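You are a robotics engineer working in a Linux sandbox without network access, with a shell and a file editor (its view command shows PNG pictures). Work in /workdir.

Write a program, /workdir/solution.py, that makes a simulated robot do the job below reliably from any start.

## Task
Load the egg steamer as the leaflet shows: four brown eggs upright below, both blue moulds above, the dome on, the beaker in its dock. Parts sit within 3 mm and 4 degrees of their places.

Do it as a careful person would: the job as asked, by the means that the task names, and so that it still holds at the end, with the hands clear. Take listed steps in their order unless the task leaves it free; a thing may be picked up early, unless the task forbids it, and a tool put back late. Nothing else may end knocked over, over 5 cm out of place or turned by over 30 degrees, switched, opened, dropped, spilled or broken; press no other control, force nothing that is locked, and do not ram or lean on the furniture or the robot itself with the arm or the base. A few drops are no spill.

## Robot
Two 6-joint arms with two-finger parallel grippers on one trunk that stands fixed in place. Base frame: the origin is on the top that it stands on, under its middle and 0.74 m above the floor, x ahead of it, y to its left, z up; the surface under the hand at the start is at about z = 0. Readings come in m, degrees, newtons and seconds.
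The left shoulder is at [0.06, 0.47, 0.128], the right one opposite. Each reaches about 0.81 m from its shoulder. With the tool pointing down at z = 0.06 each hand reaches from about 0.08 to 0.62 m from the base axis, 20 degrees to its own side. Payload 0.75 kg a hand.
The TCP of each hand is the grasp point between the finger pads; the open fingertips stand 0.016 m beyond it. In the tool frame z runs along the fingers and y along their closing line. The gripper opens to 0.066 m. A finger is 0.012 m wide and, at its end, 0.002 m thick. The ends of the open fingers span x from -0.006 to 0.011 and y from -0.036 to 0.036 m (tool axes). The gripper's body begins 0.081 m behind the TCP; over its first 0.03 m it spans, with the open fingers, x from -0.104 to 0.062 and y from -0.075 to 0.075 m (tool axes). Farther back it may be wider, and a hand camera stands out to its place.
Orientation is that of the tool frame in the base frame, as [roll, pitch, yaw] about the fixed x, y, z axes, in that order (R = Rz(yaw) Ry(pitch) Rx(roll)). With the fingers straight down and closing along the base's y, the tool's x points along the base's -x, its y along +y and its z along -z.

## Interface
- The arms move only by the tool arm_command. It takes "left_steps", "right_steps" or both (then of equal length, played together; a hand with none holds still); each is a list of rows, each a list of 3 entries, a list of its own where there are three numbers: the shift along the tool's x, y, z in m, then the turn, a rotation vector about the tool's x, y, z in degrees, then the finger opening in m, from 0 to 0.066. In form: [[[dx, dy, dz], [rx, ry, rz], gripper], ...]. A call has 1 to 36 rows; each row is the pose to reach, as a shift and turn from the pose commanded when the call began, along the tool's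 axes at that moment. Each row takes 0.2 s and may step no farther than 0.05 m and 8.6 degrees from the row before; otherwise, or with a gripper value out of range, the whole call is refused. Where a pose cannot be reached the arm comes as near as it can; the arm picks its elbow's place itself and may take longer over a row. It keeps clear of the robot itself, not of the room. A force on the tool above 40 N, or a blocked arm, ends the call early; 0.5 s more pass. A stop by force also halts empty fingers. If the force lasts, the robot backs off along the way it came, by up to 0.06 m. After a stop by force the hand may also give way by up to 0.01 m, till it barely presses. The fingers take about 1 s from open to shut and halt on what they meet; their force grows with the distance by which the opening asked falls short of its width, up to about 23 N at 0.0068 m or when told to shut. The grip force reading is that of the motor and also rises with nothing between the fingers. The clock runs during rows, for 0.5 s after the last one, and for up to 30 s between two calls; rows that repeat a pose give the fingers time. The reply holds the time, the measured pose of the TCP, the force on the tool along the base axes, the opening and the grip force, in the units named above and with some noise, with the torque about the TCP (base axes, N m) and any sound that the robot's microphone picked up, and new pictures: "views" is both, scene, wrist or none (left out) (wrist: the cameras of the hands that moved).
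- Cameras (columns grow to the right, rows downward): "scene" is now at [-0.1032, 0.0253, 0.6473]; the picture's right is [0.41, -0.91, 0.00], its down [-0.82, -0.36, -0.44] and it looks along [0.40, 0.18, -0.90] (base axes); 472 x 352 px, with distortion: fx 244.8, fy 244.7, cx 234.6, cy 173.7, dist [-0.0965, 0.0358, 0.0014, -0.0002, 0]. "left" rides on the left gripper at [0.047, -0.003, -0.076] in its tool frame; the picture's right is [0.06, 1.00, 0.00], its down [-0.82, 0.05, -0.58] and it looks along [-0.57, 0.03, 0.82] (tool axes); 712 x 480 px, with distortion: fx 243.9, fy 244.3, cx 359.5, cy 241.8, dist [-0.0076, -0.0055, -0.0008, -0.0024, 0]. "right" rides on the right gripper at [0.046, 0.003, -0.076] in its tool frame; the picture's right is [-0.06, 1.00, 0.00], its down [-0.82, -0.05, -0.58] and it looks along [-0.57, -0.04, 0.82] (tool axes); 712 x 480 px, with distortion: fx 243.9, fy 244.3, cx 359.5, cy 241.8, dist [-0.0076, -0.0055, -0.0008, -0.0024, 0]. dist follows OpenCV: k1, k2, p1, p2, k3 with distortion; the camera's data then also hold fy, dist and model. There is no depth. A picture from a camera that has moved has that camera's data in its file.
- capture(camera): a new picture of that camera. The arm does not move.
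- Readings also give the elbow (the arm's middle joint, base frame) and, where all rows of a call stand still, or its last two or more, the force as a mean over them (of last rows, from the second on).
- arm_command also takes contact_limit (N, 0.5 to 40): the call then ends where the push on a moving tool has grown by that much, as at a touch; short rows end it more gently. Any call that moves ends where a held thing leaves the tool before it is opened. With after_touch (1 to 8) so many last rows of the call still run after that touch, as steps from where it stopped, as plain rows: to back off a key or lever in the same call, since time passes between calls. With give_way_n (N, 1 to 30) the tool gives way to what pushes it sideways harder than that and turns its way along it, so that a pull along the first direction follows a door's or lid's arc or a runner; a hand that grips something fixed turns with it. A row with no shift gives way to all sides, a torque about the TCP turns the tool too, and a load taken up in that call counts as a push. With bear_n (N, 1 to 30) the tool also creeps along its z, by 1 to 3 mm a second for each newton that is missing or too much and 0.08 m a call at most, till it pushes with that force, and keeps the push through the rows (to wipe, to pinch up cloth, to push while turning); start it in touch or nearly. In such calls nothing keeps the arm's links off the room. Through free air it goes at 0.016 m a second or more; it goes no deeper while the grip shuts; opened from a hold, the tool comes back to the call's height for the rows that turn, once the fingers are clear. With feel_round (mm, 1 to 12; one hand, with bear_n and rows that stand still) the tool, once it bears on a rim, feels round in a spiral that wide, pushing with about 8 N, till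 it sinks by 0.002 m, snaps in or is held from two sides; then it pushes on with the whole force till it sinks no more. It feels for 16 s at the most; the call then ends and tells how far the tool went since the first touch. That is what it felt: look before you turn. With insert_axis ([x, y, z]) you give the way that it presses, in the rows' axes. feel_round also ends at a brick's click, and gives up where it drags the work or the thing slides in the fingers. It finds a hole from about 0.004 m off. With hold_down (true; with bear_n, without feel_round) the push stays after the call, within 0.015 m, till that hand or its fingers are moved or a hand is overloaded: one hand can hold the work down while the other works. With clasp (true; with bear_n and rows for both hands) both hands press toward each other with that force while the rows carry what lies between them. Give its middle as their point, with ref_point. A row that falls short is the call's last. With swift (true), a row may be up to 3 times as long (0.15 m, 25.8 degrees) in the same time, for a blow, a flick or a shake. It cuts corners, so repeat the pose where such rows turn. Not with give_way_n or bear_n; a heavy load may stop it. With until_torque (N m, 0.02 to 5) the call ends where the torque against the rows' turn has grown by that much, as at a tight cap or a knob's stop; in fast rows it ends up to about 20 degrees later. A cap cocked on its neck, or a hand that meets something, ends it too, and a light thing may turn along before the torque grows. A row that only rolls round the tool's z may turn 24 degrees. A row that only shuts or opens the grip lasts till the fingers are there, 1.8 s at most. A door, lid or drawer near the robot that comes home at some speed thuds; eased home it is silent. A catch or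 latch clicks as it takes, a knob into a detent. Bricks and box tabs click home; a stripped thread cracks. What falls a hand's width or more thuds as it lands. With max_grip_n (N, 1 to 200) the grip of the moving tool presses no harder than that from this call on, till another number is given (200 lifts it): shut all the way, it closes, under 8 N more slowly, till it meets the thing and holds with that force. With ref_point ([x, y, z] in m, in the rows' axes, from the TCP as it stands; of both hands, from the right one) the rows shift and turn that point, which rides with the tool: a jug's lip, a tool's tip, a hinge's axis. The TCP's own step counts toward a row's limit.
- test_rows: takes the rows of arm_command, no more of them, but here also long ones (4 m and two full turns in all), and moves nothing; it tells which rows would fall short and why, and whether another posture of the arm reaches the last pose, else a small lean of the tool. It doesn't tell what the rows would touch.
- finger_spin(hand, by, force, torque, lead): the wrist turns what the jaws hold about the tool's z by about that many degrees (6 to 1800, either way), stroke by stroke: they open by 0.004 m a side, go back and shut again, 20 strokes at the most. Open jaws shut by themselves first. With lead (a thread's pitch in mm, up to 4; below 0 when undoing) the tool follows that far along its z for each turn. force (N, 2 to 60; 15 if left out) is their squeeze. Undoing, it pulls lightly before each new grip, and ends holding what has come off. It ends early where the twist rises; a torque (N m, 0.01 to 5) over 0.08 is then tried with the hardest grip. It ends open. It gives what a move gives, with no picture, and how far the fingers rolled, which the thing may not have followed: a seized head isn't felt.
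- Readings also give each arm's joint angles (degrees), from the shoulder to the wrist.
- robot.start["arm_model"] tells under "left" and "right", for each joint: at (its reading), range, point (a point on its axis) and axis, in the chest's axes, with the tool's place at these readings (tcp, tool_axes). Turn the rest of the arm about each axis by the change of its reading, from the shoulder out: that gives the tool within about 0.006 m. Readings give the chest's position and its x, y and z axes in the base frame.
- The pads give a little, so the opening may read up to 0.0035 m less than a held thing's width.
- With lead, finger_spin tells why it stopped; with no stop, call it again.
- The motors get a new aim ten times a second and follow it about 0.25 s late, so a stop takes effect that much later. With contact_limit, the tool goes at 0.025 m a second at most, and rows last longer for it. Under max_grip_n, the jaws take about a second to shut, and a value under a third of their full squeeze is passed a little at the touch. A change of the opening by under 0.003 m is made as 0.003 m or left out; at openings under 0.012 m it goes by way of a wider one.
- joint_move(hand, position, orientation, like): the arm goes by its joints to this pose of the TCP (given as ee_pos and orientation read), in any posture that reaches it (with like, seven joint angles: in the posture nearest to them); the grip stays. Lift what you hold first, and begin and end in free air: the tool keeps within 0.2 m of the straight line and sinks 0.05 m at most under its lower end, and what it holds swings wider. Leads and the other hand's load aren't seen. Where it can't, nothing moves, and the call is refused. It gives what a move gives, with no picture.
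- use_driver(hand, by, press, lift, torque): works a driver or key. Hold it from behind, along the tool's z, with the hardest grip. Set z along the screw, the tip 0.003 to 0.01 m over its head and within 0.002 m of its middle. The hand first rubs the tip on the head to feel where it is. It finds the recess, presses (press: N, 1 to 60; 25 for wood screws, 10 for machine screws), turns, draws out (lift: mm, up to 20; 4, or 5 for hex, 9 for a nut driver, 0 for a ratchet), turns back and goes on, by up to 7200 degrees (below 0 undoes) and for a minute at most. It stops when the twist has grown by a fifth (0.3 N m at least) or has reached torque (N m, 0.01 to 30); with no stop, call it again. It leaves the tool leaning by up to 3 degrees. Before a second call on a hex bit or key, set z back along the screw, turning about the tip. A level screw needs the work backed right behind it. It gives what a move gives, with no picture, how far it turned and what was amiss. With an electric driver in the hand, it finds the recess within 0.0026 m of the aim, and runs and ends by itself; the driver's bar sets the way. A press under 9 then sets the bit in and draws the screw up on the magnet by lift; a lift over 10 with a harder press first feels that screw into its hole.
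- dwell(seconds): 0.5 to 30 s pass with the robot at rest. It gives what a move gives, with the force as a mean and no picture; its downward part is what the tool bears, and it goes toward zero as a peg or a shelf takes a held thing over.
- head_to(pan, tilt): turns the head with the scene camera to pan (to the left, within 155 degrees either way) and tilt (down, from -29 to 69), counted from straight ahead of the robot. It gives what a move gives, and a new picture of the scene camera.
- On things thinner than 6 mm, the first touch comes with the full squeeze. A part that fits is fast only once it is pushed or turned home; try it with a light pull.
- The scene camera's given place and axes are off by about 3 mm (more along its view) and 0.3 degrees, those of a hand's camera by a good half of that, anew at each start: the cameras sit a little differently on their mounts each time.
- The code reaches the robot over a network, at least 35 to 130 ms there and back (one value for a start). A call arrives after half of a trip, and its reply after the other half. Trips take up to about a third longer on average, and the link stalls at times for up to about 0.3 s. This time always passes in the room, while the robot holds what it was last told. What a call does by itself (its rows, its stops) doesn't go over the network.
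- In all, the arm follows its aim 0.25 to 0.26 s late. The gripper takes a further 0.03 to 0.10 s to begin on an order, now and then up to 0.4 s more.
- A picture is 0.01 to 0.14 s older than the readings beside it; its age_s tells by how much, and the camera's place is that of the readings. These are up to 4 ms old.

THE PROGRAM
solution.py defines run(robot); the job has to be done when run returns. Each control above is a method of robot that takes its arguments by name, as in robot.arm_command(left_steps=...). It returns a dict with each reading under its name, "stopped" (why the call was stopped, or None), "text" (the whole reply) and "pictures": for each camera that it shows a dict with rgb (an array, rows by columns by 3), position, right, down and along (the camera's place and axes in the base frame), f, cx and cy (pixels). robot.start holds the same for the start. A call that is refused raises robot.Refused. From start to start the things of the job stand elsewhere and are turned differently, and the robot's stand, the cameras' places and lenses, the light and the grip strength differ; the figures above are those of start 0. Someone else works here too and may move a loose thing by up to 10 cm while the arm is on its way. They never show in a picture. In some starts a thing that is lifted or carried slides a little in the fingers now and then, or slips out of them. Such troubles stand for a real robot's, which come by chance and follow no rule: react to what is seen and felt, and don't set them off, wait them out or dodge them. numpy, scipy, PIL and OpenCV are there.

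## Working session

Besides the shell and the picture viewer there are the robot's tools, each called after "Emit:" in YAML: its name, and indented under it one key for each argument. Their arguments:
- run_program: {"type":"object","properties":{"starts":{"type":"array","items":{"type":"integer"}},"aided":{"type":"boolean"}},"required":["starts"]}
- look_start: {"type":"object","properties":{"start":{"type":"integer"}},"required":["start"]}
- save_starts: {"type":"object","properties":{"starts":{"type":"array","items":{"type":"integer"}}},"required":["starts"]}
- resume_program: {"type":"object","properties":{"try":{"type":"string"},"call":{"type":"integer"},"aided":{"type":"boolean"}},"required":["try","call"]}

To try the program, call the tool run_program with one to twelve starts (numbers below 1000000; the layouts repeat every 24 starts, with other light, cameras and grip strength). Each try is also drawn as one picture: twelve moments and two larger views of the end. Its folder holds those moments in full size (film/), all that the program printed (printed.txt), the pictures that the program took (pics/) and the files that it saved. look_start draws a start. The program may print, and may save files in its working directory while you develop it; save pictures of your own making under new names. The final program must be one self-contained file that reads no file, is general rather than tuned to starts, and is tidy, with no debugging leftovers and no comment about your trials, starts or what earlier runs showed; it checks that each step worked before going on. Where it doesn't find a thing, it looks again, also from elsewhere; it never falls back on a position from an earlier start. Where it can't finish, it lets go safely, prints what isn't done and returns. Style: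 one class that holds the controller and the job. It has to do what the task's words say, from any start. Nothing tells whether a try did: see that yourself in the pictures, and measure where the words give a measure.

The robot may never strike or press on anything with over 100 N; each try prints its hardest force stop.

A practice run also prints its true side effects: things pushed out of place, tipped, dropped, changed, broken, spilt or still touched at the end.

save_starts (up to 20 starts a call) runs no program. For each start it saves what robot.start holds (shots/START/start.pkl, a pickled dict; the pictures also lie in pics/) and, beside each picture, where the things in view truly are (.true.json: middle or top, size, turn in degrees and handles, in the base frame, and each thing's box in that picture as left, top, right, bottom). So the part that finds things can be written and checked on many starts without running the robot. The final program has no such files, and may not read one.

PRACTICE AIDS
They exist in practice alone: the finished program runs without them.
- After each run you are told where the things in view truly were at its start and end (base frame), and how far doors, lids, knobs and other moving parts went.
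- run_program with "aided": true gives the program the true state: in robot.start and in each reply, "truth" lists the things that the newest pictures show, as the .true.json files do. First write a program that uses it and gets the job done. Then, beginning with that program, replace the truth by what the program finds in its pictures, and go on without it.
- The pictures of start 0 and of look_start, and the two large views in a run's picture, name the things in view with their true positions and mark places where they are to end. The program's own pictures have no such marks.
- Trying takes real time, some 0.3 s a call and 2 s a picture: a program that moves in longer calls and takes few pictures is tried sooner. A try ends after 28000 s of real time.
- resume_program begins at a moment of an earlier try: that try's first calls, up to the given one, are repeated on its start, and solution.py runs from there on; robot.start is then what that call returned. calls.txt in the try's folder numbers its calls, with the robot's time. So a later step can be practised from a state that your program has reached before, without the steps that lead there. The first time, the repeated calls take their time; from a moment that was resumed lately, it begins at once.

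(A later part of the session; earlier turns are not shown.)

```bash
cd /workdir; cat dev/src/p5_job.py
```

```text
    # ------------------------------------------------------------------------ choosing

    def grasps(self, kind, pitches):
        """Tool poses in a part's frame from which it can be held, by pitch and by yaw."""
        hold = GRIPS[kind]
        if kind == "pan":
            walls = [frame(about(Z, side * np.pi / 2) @ (0, (PAN[1 - side % 2] * MM - hold.width / 2), hold.point[Z]))
                     @ pointing(side * np.pi / 2 + flip) for side in range(4) for flip in (0, np.pi)]
            return np.array([walls]) @ frame((0, 0, -hold.depth))
        yaws = np.arange(0, 360, 15) * DEG
        return frame(hold.point) @ pointing(yaws, pitches[:, None]) @ frame((0, 0, -hold.depth))

    def host_of(self, task):
        for thing in self.of_kind(task.host):
            return thing
        raise RuntimeError(f"the {task.host} isn't found")

    def free_seats(self, task, thing):
        """The poses of a step's seats that no other part is in, by their numbers."""
        others = [middle_of(other) for other in self.of_kind(task.kind) if other is not thing and not other.holder]
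        return {index: pose for index, pose in enumerate(self.host_of(task).pose @ task.seats)
                if all(length((pose @ thing.model.middle)[:3, 3] - other) > 0.03 for other in others)}

    def goals(self, task, thing, start):
        """Where a part taken from this pose may be let go: over which seat, how far above it and at what slant."""
        slants = task.slants[task.slants < lean(start) - 20 * DEG]
        ends = [(drop, 0.0) for drop in task.drops] + [(min(slant / DEG, 55) * 0.09 * MM, slant) for slant in slants]
        return [goal_at(pose, index, *end) for index, pose in self.free_seats(task, thing).items() for end in ends]

    def best_grasp(self, arm, thing, start, goals):
        """The easiest way for this hand to take a thing from a pose to one of the goals: its effort, grasp and opening.

        Where there is little room the fingers are opened less, and a lying egg may be taken by its ends or askew.
        """
        hold = GRIPS[thing.kind]
        pitches, styles = hold.pitches, [(hold.opening, 0), (hold.narrow, 0)]
        if lean(start) > TOPPLED:
            pitches = np.r_[pitches, TOPPLED_PITCHES]
            styles += [(WIDE_OPEN, roll) for roll in EGG_ROLLS if thing.kind == "egg"]
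        turns = spin(np.array([0, np.pi] if thing.model.period else [0]))[:, None, None]

        def putting(goal, pitches, roll):
            """The effort at a goal for each grasp. A round part can be put down at any yaw."""
            tools = goal.pose @ turns @ self.grasps(thing.kind, pitches - np.sign(pitches) * goal.slant) @ spin(roll)
            efforts = self.effort(arm, tools, release_of(thing, goal), [thing]).min(0) + goal.effort
            return efforts if thing.model.period else efforts.min(1, keepdims=True)

        for rank, (opening, roll) in enumerate(styles):
            grasps = self.grasps(thing.kind, pitches) @ spin(roll)
            picks = start @ grasps
            level = abs(picks[..., Z, Y]) < 0.33
            total = self.effort(arm, picks, opening, [thing]) + np.where(level, rank * NARROW_EFFORT, np.inf)
            useful = np.isfinite(total).any(1)
            if goals and useful.any():
                total[useful] += np.min([putting(goal, pitches[useful], roll) for goal in goals], 0)
            if np.isfinite(total).any():
                break
        best = np.unravel_index(total.argmin(), total.shape)
        return Record(effort=total[best] + (not arm.calibrated), grasp=grasps[best], opening=opening,
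                      arm=arm, thing=thing, goals=goals)

    def direct_way(self, task, thing, start):
        return easiest(self.best_grasp(arm, thing, start, self.goals(task, thing, start)) for arm in self.arms)

    def relay_spots(self, task, thing, arm):
        """The few spots within this arm's reach from which a thing is most easily taken on to its seat."""
        spots = [spot for spot in self.bare_spots(thing) if length(spot[:3, 3] - arm.links.shoulder) < REACH + 0.03]
        spots.sort(key=lambda spot: max(length(spot[:3, 3] - other.links.shoulder) for other in self.arms))
        goals = [goal_at(spot) for spot in spots[:6]]
        for goal in goals:
            goal.effort = self.direct_way(task, thing, goal.pose).effort + RELAY_EFFORT / 2
        return sorted((goal for goal in goals if np.isfinite(goal.effort)), key=lambda goal: goal.effort)

    def relays(self, task, thing, arm):
        """Ways for this hand to bring a thing to a better spot. One that has toppled may be laid there as it is."""
        way = self.best_grasp(arm, thing, thing.pose, [])
        if np.isinf(way.effort):
            return []
        way.effort += LYING_EFFORT if lean(thing.pose) > TOPPLED else np.inf
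        spots = self.relay_spots(task, thing, arm)[:3]
        return [way] + [self.best_grasp(arm, thing, thing.pose, [spot]) for spot in spots]

    def choose(self, task):
        """Which part to take next, with which hand and how: straight to its seat, or first to a better spot.

        Parts that sit badly or have toppled come first, while there is the most room for them.
        """
        loose = [thing for thing in self.of_kind(task.kind) if thing.seat is None]
        if not loose:
            raise RuntimeError(f"no {task.kind} is found")
        for group in filter(None, ([thing for thing in loose if not on_table(thing.pose)], loose)):
            ways = [self.direct_way(task, thing, thing.pose) for thing in group]
            if easiest(ways).effort > RELAY_EFFORT:
                ways += [way for thing in group for arm in self.arms for way in self.relays(task, thing, arm)]
            if np.isfinite(easiest(ways).effort):
                return easiest(ways)
        raise RuntimeError(f"there is no way to bring the {task.kind} to its place")

    def best_placing(self, arm, goal, any_turn=False):
        """The easiest way to bring the held thing to a goal: its effort, and the tool's pose."""
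        thing = arm.held
        turns = spin(np.array([0, np.pi]) if thing.model.period and not any_turn else np.arange(0, 360, 7.5) * DEG)
        tools = goal.pose @ turns @ inverse(slanted(thing, goal.slant))
        efforts = self.effort(arm, tools, release_of(thing, goal)) + goal.effort
        return Record(effort=efforts.min(), goal=goal, tool=tools[efforts.argmin()])

    def vantage(self, arm, thing, near):
        """A pose about the one given from which the hand's camera sees the thing well, if there is one."""
        view = self.blank_view(arm)
        steps = (-0.16, -0.1, -0.05, 0, 0.05, 0.1, 0.16)
        shifts = grid(steps, steps, (0.005, 0.03, 0.06, 0.1)[not is_delicate(arm.held):])
        poses = frame(shifts) @ near
        able = self.reachable(arm, poses)
        able[able] = self.clearance(arm, poses[able], arm.opening, cargo=True) > 0.015
        others = [other for other in self.things if other is not thing and not other.lost
                  and (other is arm.held or length(self.place_of(other)[:2, 3] - thing.pose[:2, 3]) < 0.15)]
        best = -np.inf, None
        costs = 12 * length(shifts[able]) + 8 * self.fall_risk(arm, poses[able])
        for cost, pose in sorted(zip(costs, poses[able]), key=lambda entry: entry[0])[:70]:
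            places = [pose @ other.pose if other is arm.held else other.pose for other in others]
            blockers = [(inverse(place) @ thing.pose, other.model.blocks) for place, other in zip(places, others)]
            relative = inverse(pose @ arm.mount) @ thing.pose
            points, ways, _ = visible_edges(view, thing.model, relative, blockers)
            if len(points) >= 30:
                slopes = edge_normals(view, relative, points, ways)[2] * np.repeat([MM, DEG], 3)
                off_centre = 1 - unit(moved(relative, points).mean(0))[Z]
                score = np.linalg.slogdet(slopes.T @ slopes + np.eye(6))[1] - cost - 16 * off_centre - 2 * self.whim()
                best = max(best, (score, pose), key=lambda entry: entry[0])
        return best[1]

    def side_look(self, arm, thing):
        """The tool's pose swung a quarter turn round a thing, to the side where that is easier."""
        pivot = frame(middle_of(thing))
        poses = pivot @ spin(np.array([-90, 90]) * DEG) @ inverse(pivot) @ self.tool_pose(arm)
        costs = abs(joints_for(arm.links, poses)[:, 5]) + 3 * ~self.reachable(arm, poses)
        return raised(poses[costs.argmin()], -0.04)

    def blank_view(self, arm):
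        """What a hand's camera would have in sight, for choosing where to look from."""
        view = view_of(self.robot.start["pictures"][arm.name])
        mask_bodies(view, [moved(inverse(arm.mount), points) for points in hand_bodies(arm.opening or arm.gap)[:2]], 12)
        return view

    # ------------------------------------------------------------------------ taking and putting

    def inspect(self, arm, thing, near):
        """Go where the hand's camera sees a thing well, and measure it; failing such a place, use the scene camera.

        Till an arm's errors are known, its camera can't tell them from a thing that was moved. The scene camera can.
        """
        vantage = self.vantage(arm, thing, near)
        if vantage is not None:
            self.travel(arm, vantage)
        if vantage is None or not arm.calibrated:
            self.confirm(thing, self.measure(self.look(), thing))
        if vantage is not None:
            self.confirm(thing, self.study(arm, thing, strict=True)[0])

    def confirm(self, thing, seen):
        if seen is False:
            thing.misses.append(thing.pose[:3, 3])
            self.lose(thing)
            raise RuntimeError(f"the {thing.kind} isn't where it was")

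    def calibrate(self, arm):
        """See a large thing near by from three sides, which tells the errors of the arm's readings."""
        marks, shoulder = self.of_kind("base") + self.of_kind("holder"), arm.links.shoulder
        if marks:
            mark = min(marks, key=lambda thing: length(thing.pose[:3, 3] - shoulder) - 0.15 * (thing is self.base))
            for yaw, pitch in np.array([(0, 0), (-70, -15), (50, -15)]) * DEG:
                offset = mark.pose[:3, 3] - shoulder
                top = max(other.pose[Z, 3] + other.model.height for other in [mark] + self.riders(mark))
                spot = mark.pose[:3, 3] - unit(offset * [1, 1, 0]) * max(length(offset) - 0.45, 0)
                near = frame(spot) @ pointing(np.arctan2(offset[Y], offset[X]) + yaw, pitch)
                self.inspect(arm, mark, raised(near, max(top, 0.06) + 0.01))
        arm.calibrated = True

    def holds(self, arm, thing):
        width = GRIPS[thing.kind].width
        play, widest = max(1.6 * MM, 0.2 * width), thing.model.height if thing.kind == "egg" else width
        return arm.opening == 0 and width - play < arm.gap < widest + play

    def approach(self, way):
        """Look at a thing from close by, choose the grasp anew, and look again from just above it."""
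        arm, thing = way.arm, way.thing
        arm.opening, arm.squeeze = way.opening, FULL_GRIP
        self.inspect(arm, thing, raised(thing.pose @ way.grasp, 0.015))
        way = self.best_grasp(arm, thing, thing.pose, way.goals)
        if np.isinf(way.effort):
            raise RuntimeError(f"the {thing.kind} can't be taken as planned")
        arm.opening, planned = way.opening, thing.pose @ way.grasp
        self.travel(arm, self.feasible(arm, raised(planned, 0.04)[None])[0])
        self.confirm(thing, self.study(arm, thing, strict=True)[0])
        change = twist_of(inverse(planned) @ thing.pose @ way.grasp)
        if length(change[:3]) > 6 * MM or length(change[3:]) > 8 * DEG:
            raise RuntimeError(f"the {thing.kind} has moved")
        return way.grasp

    def take(self, way):
        arm, thing, hold = way.arm, way.thing, GRIPS[way.thing.kind]
        grasp = self.approach(way)
        for _ in range(3):
            self.settle(arm, thing.pose @ grasp, 1.2 * MM)
            self.measure(self.look(arm), thing)
            if abs((inverse(self.tool_pose(arm)) @ thing.pose @ grasp)[Y, 3]) < (0.6 if hold.tipping else 1.5) * MM:
                break
        self.set_fingers(arm, 0, hold.force)
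        if not self.holds(arm, thing):
            raise RuntimeError(f"the fingers shut to {arm.gap:.4f} m on the {thing.kind}")
        pose = inverse(self.tool_pose(arm)) @ thing.pose
        if on_table(thing.pose):
            tip = hold.tipping * (pose @ grasp)[Y, 3] / hold.point[Z]
            pose = pose @ pose_of(np.r_[0, 0, 0, tip * np.cross(pose[Y, :3], (0, 0, 1))])
        pose[Y, 3] -= (pose @ grasp)[Y, 3]
        arm.held, thing.holder, thing.taken_from = thing, arm, thing.pose
        thing.doubtful = thing.fresh = False
        sway = hold.sway if on_table(thing.taken_from) else 3.0
        self.assume(thing, pose, in_grip(thing, pose, (1.1, 0.3, 0.7, max(sway, 0.8), sway, 1.5)))
        self.rise(arm, 0.03)
        self.check_hold(arm)

    def check_hold(self, arm, host=None):
        """See how the held thing sits in the fingers. Tells whether its host, if given, seems to be in place."""
        thing, sway = arm.held, 0.4 * GRIPS[arm.held.kind].sway
        self.doubt[thing.slot, thing.slot] += in_grip(thing, thing.pose, (0.3, 0.1, 0.3, sway, sway, sway))
        *there, held = self.study(arm, *filter(None, [host, thing]))
        if held is False or not self.holds(arm, thing):
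            thing.doubtful = True
            raise RuntimeError(f"the {thing.kind} isn't in the fingers as it was")
        return there != [False]

    def let_go(self, arm, drop=0.0):
        thing = arm.held
        self.set_fingers(arm, max(GRIPS[thing.kind].release, arm.gap + 6 * MM, LEAST_OPEN))
        pose = raised(self.place_of(thing), -drop)
        thing.holder = arm.held = None
        settling = spread(2, 2, 1.5, 4) + spread(3, 15, 3, 20) * min(lean(pose), 1) ** 2
        self.assume(thing, pose, about_middle(thing, pose, settling))
        self.rise(arm, 0.045)
        arm.opening = WIDE_OPEN

    def misfit(self, thing, seat):
        """How far a thing is from sitting at this pose: sideways, in height, and in tilt and turn.

        Its height is the least sure in a picture, and it can't well be too low, so that counts for less.
        """
        pose = inverse(seat) @ self.place_of(thing)
        shift = (pose @ thing.model.middle - thing.model.middle)[:3, 3]
        turn = wrapped(heading(pose), thing.model.period) if thing.model.period else 0.0
        return np.array([length(shift[:2]), max(shift[Z], -0.4 * shift[Z]), lean(pose), abs(turn)])

    def limits_of(self, thing):
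        """The misfit that is allowed. It grows a little each time that the part had to be taken again."""
        return GRIPS[thing.kind].limits * (1 + 0.1 * thing.misfits)

    def lead_in(self, arm, entry):
        """Bring the held part to the pose where it enters its seat, if there is room to do that corner first.

        The corner farthest from the shoulder dips in and slides up to the walls. Then the part is levelled and drawn
        off the walls again.
        """
        way = unit(np.sign(moved(inverse(entry), arm.links.shoulder[None])[0]) * [-1, -1, 0])
        pivot = frame(way * arm.held.model.radius)
        stages = [(-SLIDE, 3 * MM, DIP_TILT), (-SLIDE, -DIP, DIP_TILT), (SLIDE, -DIP, DIP_TILT), (SLIDE, -DIP, 0),
                  (-0.4 * SLIDE, -DIP, 0)]
        across = np.cross((0, 0, 1), way)
        twists = [np.r_[shift * way + (0, 0, height), tilt * across] for shift, height, tilt in stages]
        tools = entry @ pivot @ pose_of(twists) @ inverse(arm.held.pose @ pivot)
        roomy = np.isfinite(self.effort(arm, tools, arm.gap, rise=0)).all()
        if roomy:
            self.settle(arm, tools[0], 1.0 * MM, arm.held.pose)
            for leg in (tools[1:-1], tools[-1:]):
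                self.follow(arm, leg, 0.002, free=False)
        return roomy

    def insert(self, arm, task, placing):
        """Lower the held part into its seat.

        If it catches on the rim and leans, it is slid toward its low side; if it rests level there, it is lifted
        and tried a little aside.
        """
        thing, host, hold, goal = arm.held, self.host_of(task), GRIPS[task.kind], placing.goal

        def seat():
            pose = host.pose @ task.seats[goal.seat]
            turn = heading(inverse(pose) @ placing.tool @ slanted(thing, goal.slant))
            return pose @ spin(turn - wrapped(turn, thing.model.period) if thing.model.period else turn)

        def tool_at(height, aside=(0, 0)):
            return frame((*aside, height)) @ seat() @ inverse(slanted(thing, goal.slant))

        for _ in range(2):
            self.inspect(arm, host, tool_at(task.entry))
            self.travel(arm, tool_at(task.entry + 0.015))
            if self.check_hold(arm, host):
                break
        for aside in ASIDE:
            snug = thing.model.period and not goal.drop
            if not (snug and self.lead_in(arm, frame((*aside, task.entry)) @ seat())):
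                self.settle(arm, tool_at(task.entry + 3 * MM, aside), 1.0 * MM, thing.pose)
            for slides_left in (2, 1, 0):
                short = self.touch_down(arm, tool_at(goal.drop - hold.press, aside))
                self.check_hold(arm, host)
                misfit = self.misfit(thing, raised(seat(), goal.drop and goal.drop - hold.press))
                if goal.slant or short < hold.press + 2.5 * MM and (misfit < self.limits_of(thing))[1:].all():
                    return
                low_side = (self.place_of(thing) - seat())[:2, Z]
                if not slides_left or thing.model.nod or length(low_side) < 1.5 * DEG:
                    break
                self.glide(arm, frame((*SLIDE * unit(low_side), -MM)) @ self.tool_pose(arm), 0.002, free=False)
                self.check_hold(arm, host)
                aside = np.clip((self.place_of(thing) - seat())[:2, 3], -2.5 * MM, 2.5 * MM)
            self.glide(arm, tool_at(task.entry + 0.012))
            self.check_hold(arm, host)
        thing.doubtful = True
        raise RuntimeError(f"the {thing.kind} doesn't go in")

    def put_in(self, arm, task, placing):
        thing = arm.held
        self.insert(arm, task, placing)
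        self.let_go(arm, 0.0 if placing.goal.slant else placing.goal.drop)
        if not self.sits_well(arm, task, thing, self.tool_pose(arm) @ frame((0, 0, 0.03))) and not placing.goal.slant:
            thing.misfits += 1
            raise RuntimeError(f"the {thing.kind} doesn't sit well")

    def sits_well(self, arm, task, thing, near):
        """Look whether a part sits in one of its seats, and note that. An egg's lean only shows from two sides."""
        self.inspect(arm, thing, near)
        if thing.model.nod:
            self.inspect(arm, thing, self.side_look(arm, thing))
        for index, pose in self.free_seats(task, thing).items():
            if (self.misfit(thing, pose) < self.limits_of(thing)).all():
                thing.seat, thing.on_base = index, inverse(self.base.pose) @ thing.pose
        return thing.seat is not None

    def set_down(self, arm, spots):
        """Stand the held thing at the first of the spots that will do, or else lay it there on its side."""
        thing = arm.held
        goals = [goal_at(spot) for spot in spots] + [lying_at(thing, spot) for spot in spots if is_delicate(thing)]
        placings = [self.best_placing(arm, goal, thing.doubtful) for goal in goals]
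        placing = min(placings, key=lambda placing: max(placing.effort, RELAY_EFFORT), default=None)
        if placing is None or np.isinf(placing.effort):
            raise RuntimeError(f"there is no room to set the {thing.kind} down")
        self.travel(arm, raised(placing.tool, 0.025))
        spot = placing.tool @ thing.pose
        self.study(arm, thing)
        self.settle(arm, raised(spot @ inverse(thing.pose), 0.02 if thing.doubtful else 0.005), 1.5 * MM)
        self.touch_down(arm, raised(spot @ inverse(thing.pose), -0.02 if thing.doubtful else -GRIPS[thing.kind].press))
        self.let_go(arm)
        self.find_at(thing, spot)

    def spots_near(self, arm):
        """Where the held thing could go: back where it came from, or to a bare spot, the nearest first."""
        thing = arm.held
        spots = sorted(self.bare_spots(thing), key=lambda spot: length(spot[:3, 3] - self.tool_pose(arm)[:3, 3]))
        return [thing.taken_from] * on_table(thing.taken_from) + spots

    def deliver(self, arm, task):
        """Put the held part in, or else where it can be taken better.

        A picture hardly shows an egg's lean, so one that didn't stand is first stood on the table to right itself.
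        """
        thing = arm.held
        placing = easiest(self.best_placing(arm, goal) for goal in self.goals(task, thing, thing.taken_from))
        unsure = thing.model.nod and not on_table(thing.taken_from)
        barred = np.isinf(placing.effort)
        relays = [goal.pose for goal in self.relay_spots(task, thing, arm)] if unsure or barred else []
        efforts = (self.best_placing(arm, goal_at(spot)).effort for spot in relays)
        if thing.doubtful or barred or any(effort < RELAY_EFFORT for effort in efforts):
            self.set_down(arm, relays + self.spots_near(arm))
        else:
            self.put_in(arm, task, placing)

    # ------------------------------------------------------------------------ the job

    def steps_left(self):
        return [task for task in STEPS
                if sum(thing.kind == task.kind and thing.seat is not None for thing in self.things) < len(task.seats)]

    def make_ready(self, arm):
        for other in self.arms:
            if other is not arm:
                self.park(other)
        if not arm.calibrated:
            self.calibrate(arm)

    def work_on(self, task):
        """Bring one part of a step nearer to its seat."""
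        self.look_round(("base", task.kind))
        for thing in self.of_kind(task.kind):
            if thing.fresh and (self.tries > 1 or not on_table(thing.pose)):
                near = raised(frame(middle_of(thing)), thing.model.height / 2) @ pointing(0)
                arm = min(self.arms, key=lambda arm: length(near[:3, 3] - arm.links.shoulder) - 0.1 * arm.calibrated)
                self.make_ready(arm)
                if self.sits_well(arm, task, thing, near):
                    return
        if not any(arm.held for arm in self.arms):
            way = self.choose(task)
            self.make_ready(way.arm)
            self.take(way)
        self.deliver(next(arm for arm in self.arms if arm.held), task)

    def back_off(self):
        """After a trouble: note what has left the fingers, open empty hands, and lift low hands clear.

        After some troubles in a row, empty hands are parked and all things are sought afresh.
        """
        for arm in self.arms:
            thing = arm.held
            if thing and not self.holds(arm, thing):
                thing.pose, thing.lost = self.place_of(thing), True
                thing.holder = arm.held = None
            if not arm.held and arm.opening == 0:
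                self.set_fingers(arm, arm.gap + 0.014)
            tool = self.tool_pose(arm)
            if tool[Z, 3] < arm.rest[Z, 3] and self.clearance(arm, tool[None], arm.gap, cargo=True)[0] < 0.02:
                self.rise(arm, 0.045)
        if self.tries % 4 == 3:
            for arm in self.arms:
                if not arm.held:
                    self.attempt(self.park, arm)
            for thing in self.things:
                if not thing.holder:
                    self.lose(thing)

    def attempt(self, action, *arguments):
        try:
            action(*arguments)
            return True
        except (RuntimeError, ValueError, self.robot.Refused) as trouble:
            print(f"Trouble: {trouble}")
            return False

    def clear_view(self):
        for arm in reversed(self.arms):
            if self.tool_pose(arm)[Z, 3] < arm.rest[Z, 3] - 0.01:
                self.rise(arm, arm.rest[Z, 3] - self.tool_pose(arm)[Z, 3])
            self.park(arm)

    def finish(self, arm):
        if arm.held:
            self.set_down(arm, self.spots_near(arm))
        self.park(arm)

    def run(self):
        self.attempt(self.clear_view)
        seated = rounds = 0
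        while self.steps_left() and rounds < ROUNDS and not self.broken:
            rounds += 1
            if not self.attempt(self.work_on, self.steps_left()[0]):
                self.tries += 1
                self.attempt(self.back_off)
            if sum(thing.seat is not None for thing in self.things) > seated:
                seated, rounds, self.tries = seated + 1, 0, 0
        for arm in self.arms:
            self.attempt(self.finish, arm)
        if self.broken:
            print("A part fell and broke.")
        left = [task.kind for task in self.steps_left()]
        print(f"Not done: {', '.join(left)}." if left else "The steamer is loaded.")


def run(robot):
    SteamerLoader(robot).run()
```

```bash
cd /workdir; sed -n 228,515p dev/src/p4_job.py
```

```text
        self.doubt[thing.slot, thing.slot] = doubt

    def find_at(self, thing, pose):
        """Begin with a rough pose of a thing, which a close look has yet to confirm."""
        thing.pose, thing.fresh, thing.votes = pose, True, 0
        self.assume(thing, pose, self.slack_of(thing) / 2)
        for rider in self.riders(thing):
            self.assume(rider, pose @ rider.on_base, spread(5, 6, 1, 0.5))

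    # ------------------------------------------------------------------------ looking

    def look(self, arm=None):
        """A new view from a hand's camera or the scene camera, with the robot's own bodies masked."""
        name = arm.name if arm else "scene"
        picture = self.robot.capture(camera=name)["pictures"][name]
        view = view_of(picture)
        view.arm, view.as_read = arm, camera_as_read(picture)
        if arm:
            view.joints = arm.joints = joints_for(arm.links, view.as_read @ inverse(arm.mount))
        into_camera = inverse(self.camera_pose(view))
        for other in self.arms:
            bodies = [moved(self.tool_pose(other), points) for points in hand_bodies(other.gap)]
            if other is arm:
                bodies = bodies[:2]
            else:
                limbs = chain(other.links, other.joints)
                cube = grid((-0.03, 0.03), (-0.03, 0.03), (-0.03, 0.03))
                bodies += [np.vstack([limbs.elbow + cube, end + cube]) for end in (limbs.wrist, other.links.shoulder)]
            mask_bodies(view, [moved(into_camera, points) for points in bodies], 7 if arm else 2)
        return view

    def blockers(self, thing, pose, eye):
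        """The other things that may stand between an eye and a thing at this pose."""
        found = []
        for other in self.things:
            if other is not thing and not other.lost:
                place = self.place_of(other)
                sight, offset = eye - pose[:3, 3], place[:3, 3] - pose[:3, 3]
                aside = length(offset - np.clip(offset @ sight / (sight @ sight), 0, 1) * sight)
                if aside < thing.model.radius + other.model.radius + other.model.height:
                    found.append((inverse(place) @ pose, other.model.blocks))
        return found + [(inverse(rider.pose) @ thing.pose, rider.model.blocks)
                        for rider in self.riders(thing) if rider.lost]

    def relation(self, view, thing):
        """A thing's pose in the camera's frame, and how it changes with all that the filter keeps."""
        errors = self.errors + NUDGE * np.vstack([np.zeros(len(self.errors)), np.eye(len(self.errors))])
        poses = inverse(self.camera_pose(view, errors)) @ self.place_of(thing, errors)
        slopes = np.zeros((6, len(self.doubt)))
        slopes[:, :len(self.errors)] = twist_of(inverse(poses[0]) @ poses[1:]).T / NUDGE
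        slopes[:, thing.slot] = np.eye(6)
        return poses[0], slopes

    def fit(self, view, thing, slack=0.0, hints=()):
        """Fit a thing to a view, allowing for the filter's doubt and this much more."""
        guess, slopes = self.relation(view, thing)
        camera, place = self.camera_pose(view), self.place_of(thing)
        doubt = slopes @ self.doubt @ slopes.T + fit_bias(view, thing.model, guess) + slack
        sway = np.sqrt(np.trace(doubt[:3, :3]) + np.trace(doubt[3:, 3:]) * thing.model.radius ** 2)
        wide = sway * view.focal[0] / length(guess[:3, 3]) > 2.5
        fit = best_fit(view, thing.model, guess, doubt, self.blockers(thing, place, camera[:3, 3]), wide, hints)
        if fit:
            fit.slack = slack
        return fit

    def absorb(self, view, thing, fit):
        """Update the filter with a fit."""
        self.doubt[thing.slot, thing.slot] += fit.slack
        noise = np.eye(len(fit.pulls)) + fit.slopes @ fit_bias(view, thing.model, fit.pose) @ fit.slopes.T
        errors, poses = self.errors, [other.pose for other in self.things]
        change = np.zeros(len(self.doubt))
        for _ in range(2):
            guess, slopes = self.relation(view, thing)
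            slopes = fit.slopes @ slopes
            surprise = fit.pulls - fit.slopes @ twist_of(inverse(fit.pose) @ guess) + slopes @ change
            gain = np.linalg.solve(slopes @ self.doubt @ slopes.T + noise, slopes @ self.doubt).T
            change = gain @ surprise
            self.errors = errors + change[:len(errors)]
            for other, pose in zip(self.things, poses):
                other.pose = pose @ pose_of(change[other.slot])
        kept = np.eye(len(self.doubt)) - gain @ slopes
        self.doubt = kept @ self.doubt @ kept.T + gain @ noise @ gain.T

    def measure(self, view, thing, slack=None, least=POOR_MATCH):
        """True if the thing shows where it was expected or within the slack, False if not, None if it is hidden."""
        fit = self.fit(view, thing)
        if fit is None or fit.count < 20:
            return None
        if slack is not None and (fit.match < GOOD_MATCH or fit.strain > 12):
            wider = self.fit(view, thing, slack)
            if (wider and wider.count >= (40 if thing.model.period else 20) and wider.strain < 18
                    and wider.match - fit.match > 0.08 + 0.008 * (wider.strain - fit.strain)):
                fit = wider
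        if fit.match < least or fit.strain > 60:
            return False
        if fit.strain > 0.25 * fit.count and not np.any(fit.slack):
            return None
        self.absorb(view, thing, fit)
        return True

    def settle_turn(self, view, thing):
        """From afar a thing's quarter turns look alike. Views from close by vote on them with the edges that match.

        Each turn is also fitted from where the best one was found. Only its dock tells the base's ends apart,
        so that needs a clearer vote.
        """
        pose, hints = thing.pose, []
        quarters = spin(np.arange(0, max(thing.model.period - DEG, DEG), np.pi / 2))
        votes = np.full(len(quarters), -np.inf)
        for index in 2 * list(range(len(quarters))):
            thing.pose = pose @ quarters[index]
            fit = self.fit(view, thing, self.slack_of(thing), [hint @ quarters[index] for hint in hints])
            vote = fit.count * (fit.match - POOR_MATCH) if fit else 0.0
            if fit and vote > votes.max():
                hints = [fit.pose @ inverse(quarters[index])]
            votes[index] = max(votes[index], vote)
        votes += thing.votes
        best = votes.argmax() if votes.max() > votes[0] + 4 else 0
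        thing.pose, thing.votes = pose, np.roll(votes, -best)
        thing.fresh = np.sum(votes > votes.max() - (40 if thing is self.base else 12)) > 1
        if best:
            self.assume(thing, pose @ quarters[best], self.slack_of(thing) / 2)

    def settle_stance(self, view, thing):
        """If a thing that can topple doesn't look as thought, see whether it stands or lies otherwise."""
        fit = self.fit(view, thing, self.slack_of(thing))
        if fit and fit.match < 0.7:
            options = self.stances(view, thing, self.footing(thing, middle_of(thing)), np.inf)
            match, pose = max(options, key=lambda option: option[0], default=(0, None))
            if match > fit.match + 0.12:
                self.assume(thing, pose, about_middle(thing, pose, spread(4, 8, 2, 4)))

    def slack_of(self, thing):
        """How a thing may have shifted since it was last seen: in the fingers, or on what it stands on."""
        if thing.holder:
            return in_grip(thing, thing.pose, (4, 1, 5, 3, 8, 3))
        if thing.seat is not None:
            return about_middle(thing, thing.pose, spread(3, 3, 0.3, 0.3))
        return about_middle(thing, thing.pose, spread(8, 8, 0.1, 0.1) if on_table(thing.pose) else spread(3, 5, 7, 7))

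    def study(self, arm, *subjects, strict=False):
        """Look with a hand's camera and measure the large things near by, then the subjects. Tells how these did."""
        view = self.look(arm)
        eye = self.camera_pose(view)[:3, 3]
        for thing in self.things:
            if (thing.kind in LANDMARKS and not (thing.lost or thing.fresh or among(thing, subjects))
                    and length(self.place_of(thing)[:3, 3] - eye) < 0.35):
                self.measure(view, thing)
        for thing in subjects:
            if thing.fresh:
                self.settle_turn(view, thing)
            if thing.model.toppled and not thing.holder:
                self.settle_stance(view, thing)
        return [self.measure(view, thing, self.slack_of(thing), self.strict_match(thing) if strict else POOR_MATCH)
                for thing in subjects]

    def strict_match(self, thing):
        """The match that a strict look asks for: less where parts cover each other, and after each miss."""
        if thing.seat is not None or self.riders(thing):
            return POOR_MATCH
        return max(POOR_MATCH, GOOD_MATCH - 0.06 * (len(thing.misses) + bool(thing.model.period)))

    def vacant(self, spots, thing, room=0.008):
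        """Whether these spots on the table have so much room from all other things."""
        free = block_distances(MAST[:1], spots[:, None])[:, 0] > room - 0.008
        for other in self.things:
            if other is not thing and not other.lost and not other.holder:
                if (other.kind, thing.kind) != ("holder", "egg") or not thing.lost:
                    upright = frame(middle_of(other), about(Z, heading(other.pose)))
                    free &= block_distances(other.model.blocks, moved(inverse(upright), spots)[:, None]).min(-1) > room
        return free

    def footing(self, thing, spot):
        """Where an upright thing's foot is at this spot: on the table or, for an egg, in the holder or the rack."""
        for kind, reach, height in (("holder", HOLDER[X], 3), ("rack", TRAY[X], STEPS[2].seats[0, Z, 3] / MM)):
            for host in self.of_kind(kind) * (thing.kind == "egg"):
                if abs(moved(inverse(host.pose), spot[None])[0, :2]).max() < reach * MM:
                    return frame((*spot[:2], host.pose[Z, 3] + height * MM))
        return frame((*spot[:2], 0))

    def stances(self, view, thing, foot, enough):
        """Matches and poses of a thing upright on this foot and, unless that matches well enough, lying there."""
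        camera, lifted = self.camera_pose(view), foot[Z, 3] > MM
        upright = spread(5, 11 if thing.model.period else 0.3, *((0.5, 0.3) if on_table(foot) else (3, 4)))
        guesses = [(foot, upright)] + [(raised(foot @ pose, 0.01 * lifted), spread(5, 15, 1 + 3 * lifted, 5))
                                       for pose in thing.model.toppled if lifted or lean(pose) > 2 * TOPPLED]
        for pose, doubt in guesses:
            fit = best_fit(view, thing.model, inverse(camera) @ pose, about_middle(thing, pose, doubt),
                           self.blockers(thing, pose, camera[:3, 3]), True)
            if fit and fit.count >= 20:
                match = fit.match if pose is foot else 0.9 * fit.match - 0.008 * max(fit.strain - 12, 0)
                yield match, camera @ fit.pose
                if pose is foot and fit.match > enough:
                    break

    def looks_of(self, thing, eye):
        """A thing's shape, with the colours that it and the parts in it show to an eye."""
        parts = [(np.eye(4), thing)] + [(rider.on_base, rider) for rider in self.riders(thing)]
        patches, eye = [], moved(inverse(thing.pose), eye[None])[0]
        for pose, part in parts:
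            blockers = [(inverse(place), other.model.blocks) for place, other in parts if other is not part]
            for colour, points, weight in part.model.patches:
                shown = unblocked(moved(pose, points), eye, blockers)
                if shown.any() and (weight > 0 or part is thing):
                    patches.append((colour, moved(pose, points[shown]), weight * shown.mean()))
        return Record(**{**vars(thing.model), "patches": patches})

    def candidates(self, view, thing):
        """Poses on the table or in its seat at which a view may show the thing, each with a score."""
        camera, enough = self.camera_pose(view), 0.7 if self.tries else 0.0
        spacing = 0.005 if thing.model.radius < 0.05 else 0.01
        spots = grid(np.arange(-0.04, 0.68, spacing), np.arange(-0.36, 0.78, spacing), [0])
        if thing.kind == "leaflet":
            spots = spots[(spots[:, X] > 0.4) & (spots[:, Y] > -0.1)]
        looks, spots = self.looks_of(thing, camera[:3, 3]), spots[self.vacant(spots, thing)]
        roughs = colour_candidates(view, camera, looks, spots, 3)
        near = spots[length((spots - thing.pose[:3, 3])[:, :2]) < 0.12]
        if len(near):
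            roughs += [thing.pose] + colour_candidates(view, camera, looks, near, 1)
        for rough in roughs:
            foot = self.footing(thing, rough[:3, 3]) @ spin(heading(rough))
            for match, pose in self.stances(view, thing, foot, enough):
                spot = (pose @ thing.model.middle)[:3, 3]
                if self.vacant(spot[None], thing):
                    level = self.footing(thing, spot) @ spin(heading(pose))
                    score = match * colour_scores(view, camera, looks, np.stack([pose, level])).max()
                    yield score, pose if lean(pose) > TOPPLED else level
        for task in self.steps_left()[:1]:
            for seat in self.free_seats(task, thing).values() if task.kind == thing.kind and not self.base.lost else ():
                for match, pose in self.stances(view, thing, seat, enough):
                    yield match * colour_scores(view, camera, looks, pose), pose

    def search(self, view, thing):
        """Look for a thing all over the table.

        Less is asked of a find near its last place, as parts may cover it, and after failed tries; more is asked
        where a close look has missed it, and of a thing that stood and now seems to lie.
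        """
        def credit(pose):
            near, period = length((pose - thing.pose)[:2, 3]) < 0.12, thing.model.period
            turned = period and abs(wrapped(heading(pose) - heading(thing.pose), period)) > 30 * DEG
            misses = sum(length(pose[:3, 3] - missed) < 0.01 for missed in thing.misses)
            fallen = on_table(thing.pose) and lean(pose) > TOPPLED
            return (1 + near * (0.2 if turned else 0.4)) * 0.75 ** (misses + fallen)

        finds = [(score * credit(pose), pose) for score, pose in self.candidates(view, thing)]
        score, pose = max(finds, key=lambda find: find[0], default=(0, None))
        if score > SOUGHT[thing.kind][1] * 0.88 ** min(self.tries, 5):
            self.find_at(thing, pose)

    def note_overview(self, view):
        """Keep the scene camera's view, and see how far the table goes on the left, where a wall stands."""
        camera, sides = self.camera_pose(view), np.arange(self.table_edge, 0.9, 0.005)
        pixels = project(view, moved(inverse(camera), grid(sides, np.arange(0, 0.7, 0.01), [0])[:, [1, 0, 2]]))
        plain = (colour_maps(view, camera)["table"][cells(view, pixels)] > 0.3) & in_sight(view, pixels)
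        known = np.cumprod(plain.reshape(len(sides), -1).mean(1) > 0.25).sum()
        self.overview, self.table_edge = view, sides[max(known - 1, 0)]

    def review(self, view):
        """Check the loose things against a view, and search it for those that are lost."""
        if view.arm is None:
            self.note_overview(view)
        loose = [thing for thing in self.things if not thing.holder and thing.seat is None]
        for thing in loose:
            if not thing.lost and thing.kind != "leaflet" and self.measure(view, thing) is False:
                self.lose(thing)
        for thing in loose:
            if thing.lost:
                self.search(view, thing)

    def look_round(self, needed):
        """Review the table; while something is missing, again with the arms aside and then through the hands' cameras.

        What was sought in vain like this is only sought again when its kind is needed.
        """
        def lookouts():
            yield None
            for arm in self.arms:
                self.park(arm)
            yield None
            for arm in self.arms:
                spots = [(x, share * arm.links.shoulder[Y]) for x, share in LOOKOUTS]
                for spot in [self.base.pose[:2, 3] + (0.02, 0)] * (not self.base.lost) + spots:
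                    pose = frame((*spot, 0.24)) @ pointing(0)
                    if not arm.held and self.reachable(arm, pose) and self.attempt(self.travel, arm, pose):
                        yield arm
                self.park(arm)
```

```bash
cd /workdir; cat /tmp/s44.py; cat tools/tr.sh; cat tools/rp.py; cat tools/ed.py; cat dev/build.sh dev/hook.sh
```

```text
import sys; sys.path.insert(0,'/workdir/tools')
from rp import *
np.set_printoptions(precision=1,suppress=True,linewidth=200)
R=load(sys.argv[1]);c=int(sys.argv[2])
mv=[e for e in R.EV if e['ev']=='move' and e['call']==c][0]
f=[e for e in R.EV if e['ev']=='fit' and e['call']<c][-1]
j,v=state(R,f['call']);arm=j.arms[mv['arm']=='right']
others=f['others']+[(f['kind'],f['place'])]
for t in j.things: t.lost=True
for k,P in others:
    t=next(t for t in j.things if t.kind==k and t.lost);t.pose,t.lost=P,False
d=j.of_kind(sys.argv[3])[0];arm.held=d;d.pose=inverse(j.tool_pose(arm))@d.pose;d.holder=arm;arm.opening=0
j.table_edge=.7
rows=R.LOG[c][1][arm.name+'_steps'];A=mv['before'][1]
aims=np.array([A@pose_of(np.r_[r[0],np.array(r[1])*DEG]) for r in rows])
T=j.tool_pose(arm,joints_for(arm.links,aims))
for t,cl in zip(T,j.clearance(arm,T,arm.gap,cargo=True)): print(t[:3,3]*1e3,round(heading(t)/DEG),'dome',(t@d.pose)[:3,3]*1e3,round(cl*1e3,1))
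p=j.route(arm,mv['goal']);print(np.c_[p[:,:3,3]*1e3,j.clearance(arm,p,arm.gap,cargo=True)*1e3][::2])
print([t.pose[:3,3]*1e3 for t in j.of_kind('mould')])
#!/bin/sh
# tr.sh RUN [from [to]] : compact trace; env ALL=1 shows all
f=$(ls -d /workdir/runs/$1*)/trace.txt
awk -v a=${2:-0} -v b=${3:-99999} -v all=${ALL:-0} '{n=substr($1,2)+0} n>=a&&n<=b { if(all==2 || (all==1 && !/  move/) || /TAKE|PUT|TOUCH|MISFIT|TROUBLE|SETDOWN|False|fingers \(0,/ ) print }' $f | sed 's/  */ /g; s/\[ /[/g; s/ \]/]/g' | cut -c1-${C:-170}
"""replay helper: job, view at a call of an aided run, things at true poses"""
from ev import *
class Bot:
    Refused=Exception
    def __init__(s,R):
        s.start=dict(R.LOG[0][2]); s.start['pictures']={c:{**p,'rgb':cv2.imread(f'{R.d}/pics/000_{c}.png')[:,:,::-1].copy()} for c,p in s.start['pictures'].items()}
    def capture(s,camera): return s.reply
def truth_at(R,call):
    T={}
    for n,kw,r in R.LOG[:call+1]:
        ts=[t for t in r.get('truth') or [] if t['name'] in KIND]
        for t in ts:
            k=KIND[t['name']];L=T.setdefault(k,[]);c=np.array(t['centre'])
            d=[length(np.array(o['centre'])-c) if not any(o is u for u in ts) else 9 for o in L]
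            if len(L)<SOUGHT[k][0] and (not d or min(d)>.02): L.append(t)
            elif min(d)<9: L[int(np.argmin(d))]=t
    return T
def state(R,call,calibrated=True):
    bot=Bot(R);j=SteamerLoader(bot)
    for n,kw,r in R.LOG[1:call+1]: j.note(r)
    ev=[e for e in R.EV if e['ev']=='fit' and e['call']<=call]
    if calibrated and ev: j.errors=ev[-1]['errors'].copy(); j.doubt[:42,:42]*=0.02
    n,kw,r=R.LOG[call];cam,p=next(iter(r['pictures'].items()))
    bot.reply={'pictures':{cam:{**p,'rgb':cv2.imread(R.pic[call])[:,:,::-1].copy()}}}
    v=j.look({'left':j.arms[0],'right':j.arms[1],'scene':None}[cam])
    for k,L in truth_at(R,call).items():
        for th,t in zip([x for x in j.things if x.kind==k],L):
            j.assume(th,true_things([t])[0][1],spread(1,1));th.true=t;th.fresh=False
    return j,v
def sub(f,a,b,n=1):
    f={'1':'p1_geometry','2':'p2_shapes','3':'p3_vision','4':'p4_job','5':'p5_job'}.get(str(f),f)
    f=f if '/' in f else f'/workdir/dev/src/{f}.py'
    s=open(f).read(); assert s.count(a)>=1,(f,a); assert n==0 or s.count(a)==1,('many',f,a); open(f,'w').write(s.replace(a,b))
DEV='/workdir/dev/devlog.py'
#!/bin/sh
# dev/sol.py = clean program; solution.py = with dev logging unless "final"
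cd /workdir; cat dev/src/p*.py > dev/sol.py
if [ "$1" = final ]; then cp dev/sol.py solution.py; else cat dev/sol.py dev/devlog.py > solution.py; fi
#!/bin/sh
# hook.sh "{'egg':2}" "'tier'"
cd /workdir; dev/build.sh; sed -i "s/^DROP, STOP = .*# HOOKS/DROP, STOP = $1, ${2:-None}/" solution.py; grep -n "^DROP, STOP" solution.py
```

```bash
cd /workdir; python /tmp/s44.py 041_start82 245 dome 2>&1 | head -70; ALL=1 C=200 tools/tr.sh 041_start82 236 275
```

```text
[207.8 212.  236.2] 99 dome [208.7 208.8 171.8] 30.0
[223.5 215.3 235.6] 99 dome [223.8 213.  171.2] 30.0
[248.4 223.3 235.7] 99 dome [248.8 221.  171.2] 30.0
[278.8 233.  235.8] 99 dome [279.3 230.7 171.4] 30.0
[311.3 243.4 236. ] 99 dome [312.  241.2 171.5] 29.4
[341.7 253.3 236.1] 99 dome [342.5 251.2 171.7] 30.0
[366.6 261.3 236.3] 99 dome [367.5 259.2 171.9] 30.0
[367.6 262.8 213.9] 99 dome [368.1 260.9 149.5] 12.4
[367.7 262.7 198.2] 99 dome [368.1 260.9 133.8] 6.1
[367.7 262.7 198.2] 99 dome [368.1 260.9 133.8] 6.1
[[207.3 213.1 209.6  30. ]
 [207.3 213.1 229.6  30. ]
 [220.5 217.3 229.6  30. ]
 [247.  225.7 229.6  30. ]
 [273.5 234.1 229.6  28.2]
 [300.  242.5 229.6  22.3]
 [326.5 250.9 229.6  26.9]
 [353.  259.3 229.6  26.9]
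 [366.3 263.5 229.6  27.8]
 [366.3 263.5 207.2   8.4]]
[array([363.6, 225.8, 107.4]), array([370.8, 297.8, 108.2])]
[237 t363] see l dome True n174 m0.69 s2 [-0.7 -0.3 0.4 0.2 0. 0.2] | true [299. 615. 34.] tilt 0 est-true [-6.7 3.4 -0.5]
[237 t363] TAKE left dome [292.3 618.4 0.] joints [29. -11.8 136.5 6.6 46.6 -32.8] lean 10
[239 t365] see l dome True n145 m0.75 s1 [-0.2 0.1 0.4 0.2 0.1 0.1] | true [299. 615. 34.] tilt 0 est-true [-6.8 3.4 -0.5]
[240 t367] fingers (0, 200) gap 0.0266 30.2
[242 t368] see l dome* True n113 m0.83 s1 [0.2 -0.1 0.4 0.2 -0.1 -0.] | true [298. 616. 63.] tilt 0 est-true [-6.8 2.9 0.5]
[242 t368] PUT left dome 0 0.0 0 effort 0.18 joints [-29.8 -1.2 102.4 -8.1 72.9 53.2]
[244 t375] see l tier True n147 m0.83 s1 [-0.6 -0.6 0.5 -0.3 -0. -0.] | true [371. 260. 99.] tilt 0 est-true [-4.9 2.2 -0.8]
[246 t378] see l tier None | true [371. 260. 99.] tilt 0 est-true [-4.9 2.2 -0.8]
[246 t378] see l dome* True n113 m0.77 s19 n113 m0.75 s1 [0.5 0.7 0.3 0.6 0.1 3.5] | true [373. 259. 165.] tilt 1 est-true [-4.6 2.9 -0.1]
[249 t386] LEAD True | true [371. 260. 150.] tilt 5 est-true [-5.3 1.1 0.1]
[250 t387] TOUCH 8.7
[251 t387] see l tier None | true [371. 259. 99.] tilt 0 est-true [-4.9 3.2 -0.8]
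[251 t387] see l dome* True n112 m0.54 s13 n114 m0.75 s0 [-4.7 -1.3 0.2 -1.3 4.9 0.2] | true [372. 260. 149.] tilt 5 est-true [-4.9 2.5 0.3]
[251 t387] MISFIT dome* [0.9 6.3 4.5 0.2] [-3.1 0.6 6.4 -0.4 4.5] | true [372. 260. 149.] tilt 5 est-true [-4.9 2.5 0.3]
[253 t389] see l tier None | true [371. 259. 99.] tilt 0 est-true [-4.9 3.2 -0.8]
[253 t389] see l dome* True n114 m0.74 s0 [-0.4 -0.2 0.1 -0.3 0.4 -0.] | true [372. 256. 150.] tilt 5 est-true [-4.6 2.8 -0.1]
[254 t391] TOUCH 8.6
[255 t391] see l tier None | true [371. 259. 99.] tilt 0 est-true [-4.9 3.2 -0.8]
[255 t391] see l dome* True n111 m0.69 s28 n112 m0.70 s0 [-4.7 -1.1 0.2 -1. 4.8 0.1] | true [372. 260. 149.] tilt 5 est-true [-4.8 2. 0.4]
[255 t391] MISFIT dome* [0.9 6.4 4.6 0.2] [-2.7 0.8 6.5 -0.2 4.6] | true [372. 260. 149.] tilt 5 est-true [-4.8 2. 0.4]
[257 t393] see l tier None | true [371. 259. 99.] tilt 0 est-true [-4.9 3.2 -0.8]
[257 t393] see l dome* True n111 m0.67 s0 [-0.4 -0.1 -0. 0. 0.5 0.1] | true [372. 256. 150.] tilt 5 est-true [-4.9 2.7 -0.3]
[258 t394] TOUCH 9.0
[259 t394] see l tier None | true [371. 259. 99.] tilt 0 est-true [-4.9 3.2 -0.8]
[259 t394] see l dome* True n111 m0.61 s30 n109 m0.61 s0 [-4.8 -1.1 0.2 -1.2 5. 0.1] | true [372. 259. 149.] tilt 5 est-true [-4.7 2.2 0.4]
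[259 t394] MISFIT dome* [1.4 6.4 4.6 0.2] [-1.8 0.8 6.5 -0.5 4.6] | true [372. 259. 149.] tilt 5 est-true [-4.7 2.2 0.4]
[261 t396] see l tier None | true [371. 259. 99.] tilt 0 est-true [-4.9 3.2 -0.8]
[261 t396] see l dome* True n112 m0.66 s0 [-0.1 -0. 0.1 0. -0. -0.1] | true [372. 259. 162.] tilt 0 est-true [-5.4 3. 0.2]
[264 t404] LEAD True | true [372. 259. 149.] tilt 5 est-true [-5.9 1.2 1.]
[265 t405] TOUCH 8.6
[266 t405] see l tier None | true [371. 259. 99.] tilt 0 est-true [-4.9 3.2 -0.8]
[266 t405] see l dome* True n114 m0.45 s15 n116 m0.58 s0 [-4.8 -1.1 0.1 -1.2 5.3 0.3] | true [372. 258. 149.] tilt 5 est-true [-5. 1.9 0.1]
[266 t405] MISFIT dome* [2.3 6.1 4.8 0.1] [-0.7 0.8 6.2 -0.3 4.8] | true [372. 258. 149.] tilt 5 est-true [-5. 1.9 0.1]
[268 t407] see l tier None | true [371. 259. 99.] tilt 0 est-true [-4.9 3.2 -0.8]
[268 t407] see l dome* True n117 m0.58 s1 n119 m0.58 s0 [-0.4 -0.1 -0. -0.2 0.5 0.] | true [372. 256. 150.] tilt 5 est-true [-4.6 2.4 -0.2]
[269 t409] TOUCH 8.8
[270 t409] see l tier None | true [371. 259. 99.] tilt 0 est-true [-4.9 3.2 -0.8]
[270 t409] see l dome* True n113 m0.47 s16 n116 m0.59 s0 [-5. -1.2 0.4 -1.1 4.9 0.1] | true [372. 257. 149.] tilt 5 est-true [-4.9 2.7 0.3]
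[270 t409] MISFIT dome* [2.6 6.3 4.6 0.1] [-0.3 0.9 6.4 -0.4 4.6] | true [372. 257. 149.] tilt 5 est-true [-4.9 2.7 0.3]
[272 t411] see l tier None | true [371. 259. 99.] tilt 0 est-true [-4.9 3.2 -0.8]
[272 t411] see l dome* True n121 m0.60 s0 [-0.5 -0.2 0. -0.2 0.5 -0.1] | true [372. 256. 150.] tilt 5 est-true [-4.7 2.2 0.1]
[273 t413] TOUCH 9.1
[274 t413] see l tier None | true [371. 259. 99.] tilt 0 est-true [-4.9 3.2 -0.8]
[274 t413] see l dome* True n119 m0.35 s8 n118 m0.57 s1 [-4.7 -0.8 0.4 -1.2 4.9 0.2] | true [372. 257. 149.] tilt 5 est-true [-4.6 2.4 0.5]
[274 t413] MISFIT dome* [3. 6.5 4.6 0.1] [-0. 1. 6.7 -0.6 4.5] | true [372. 257. 149.] tilt 5 est-true [-4.6 2.4 0.5]
```

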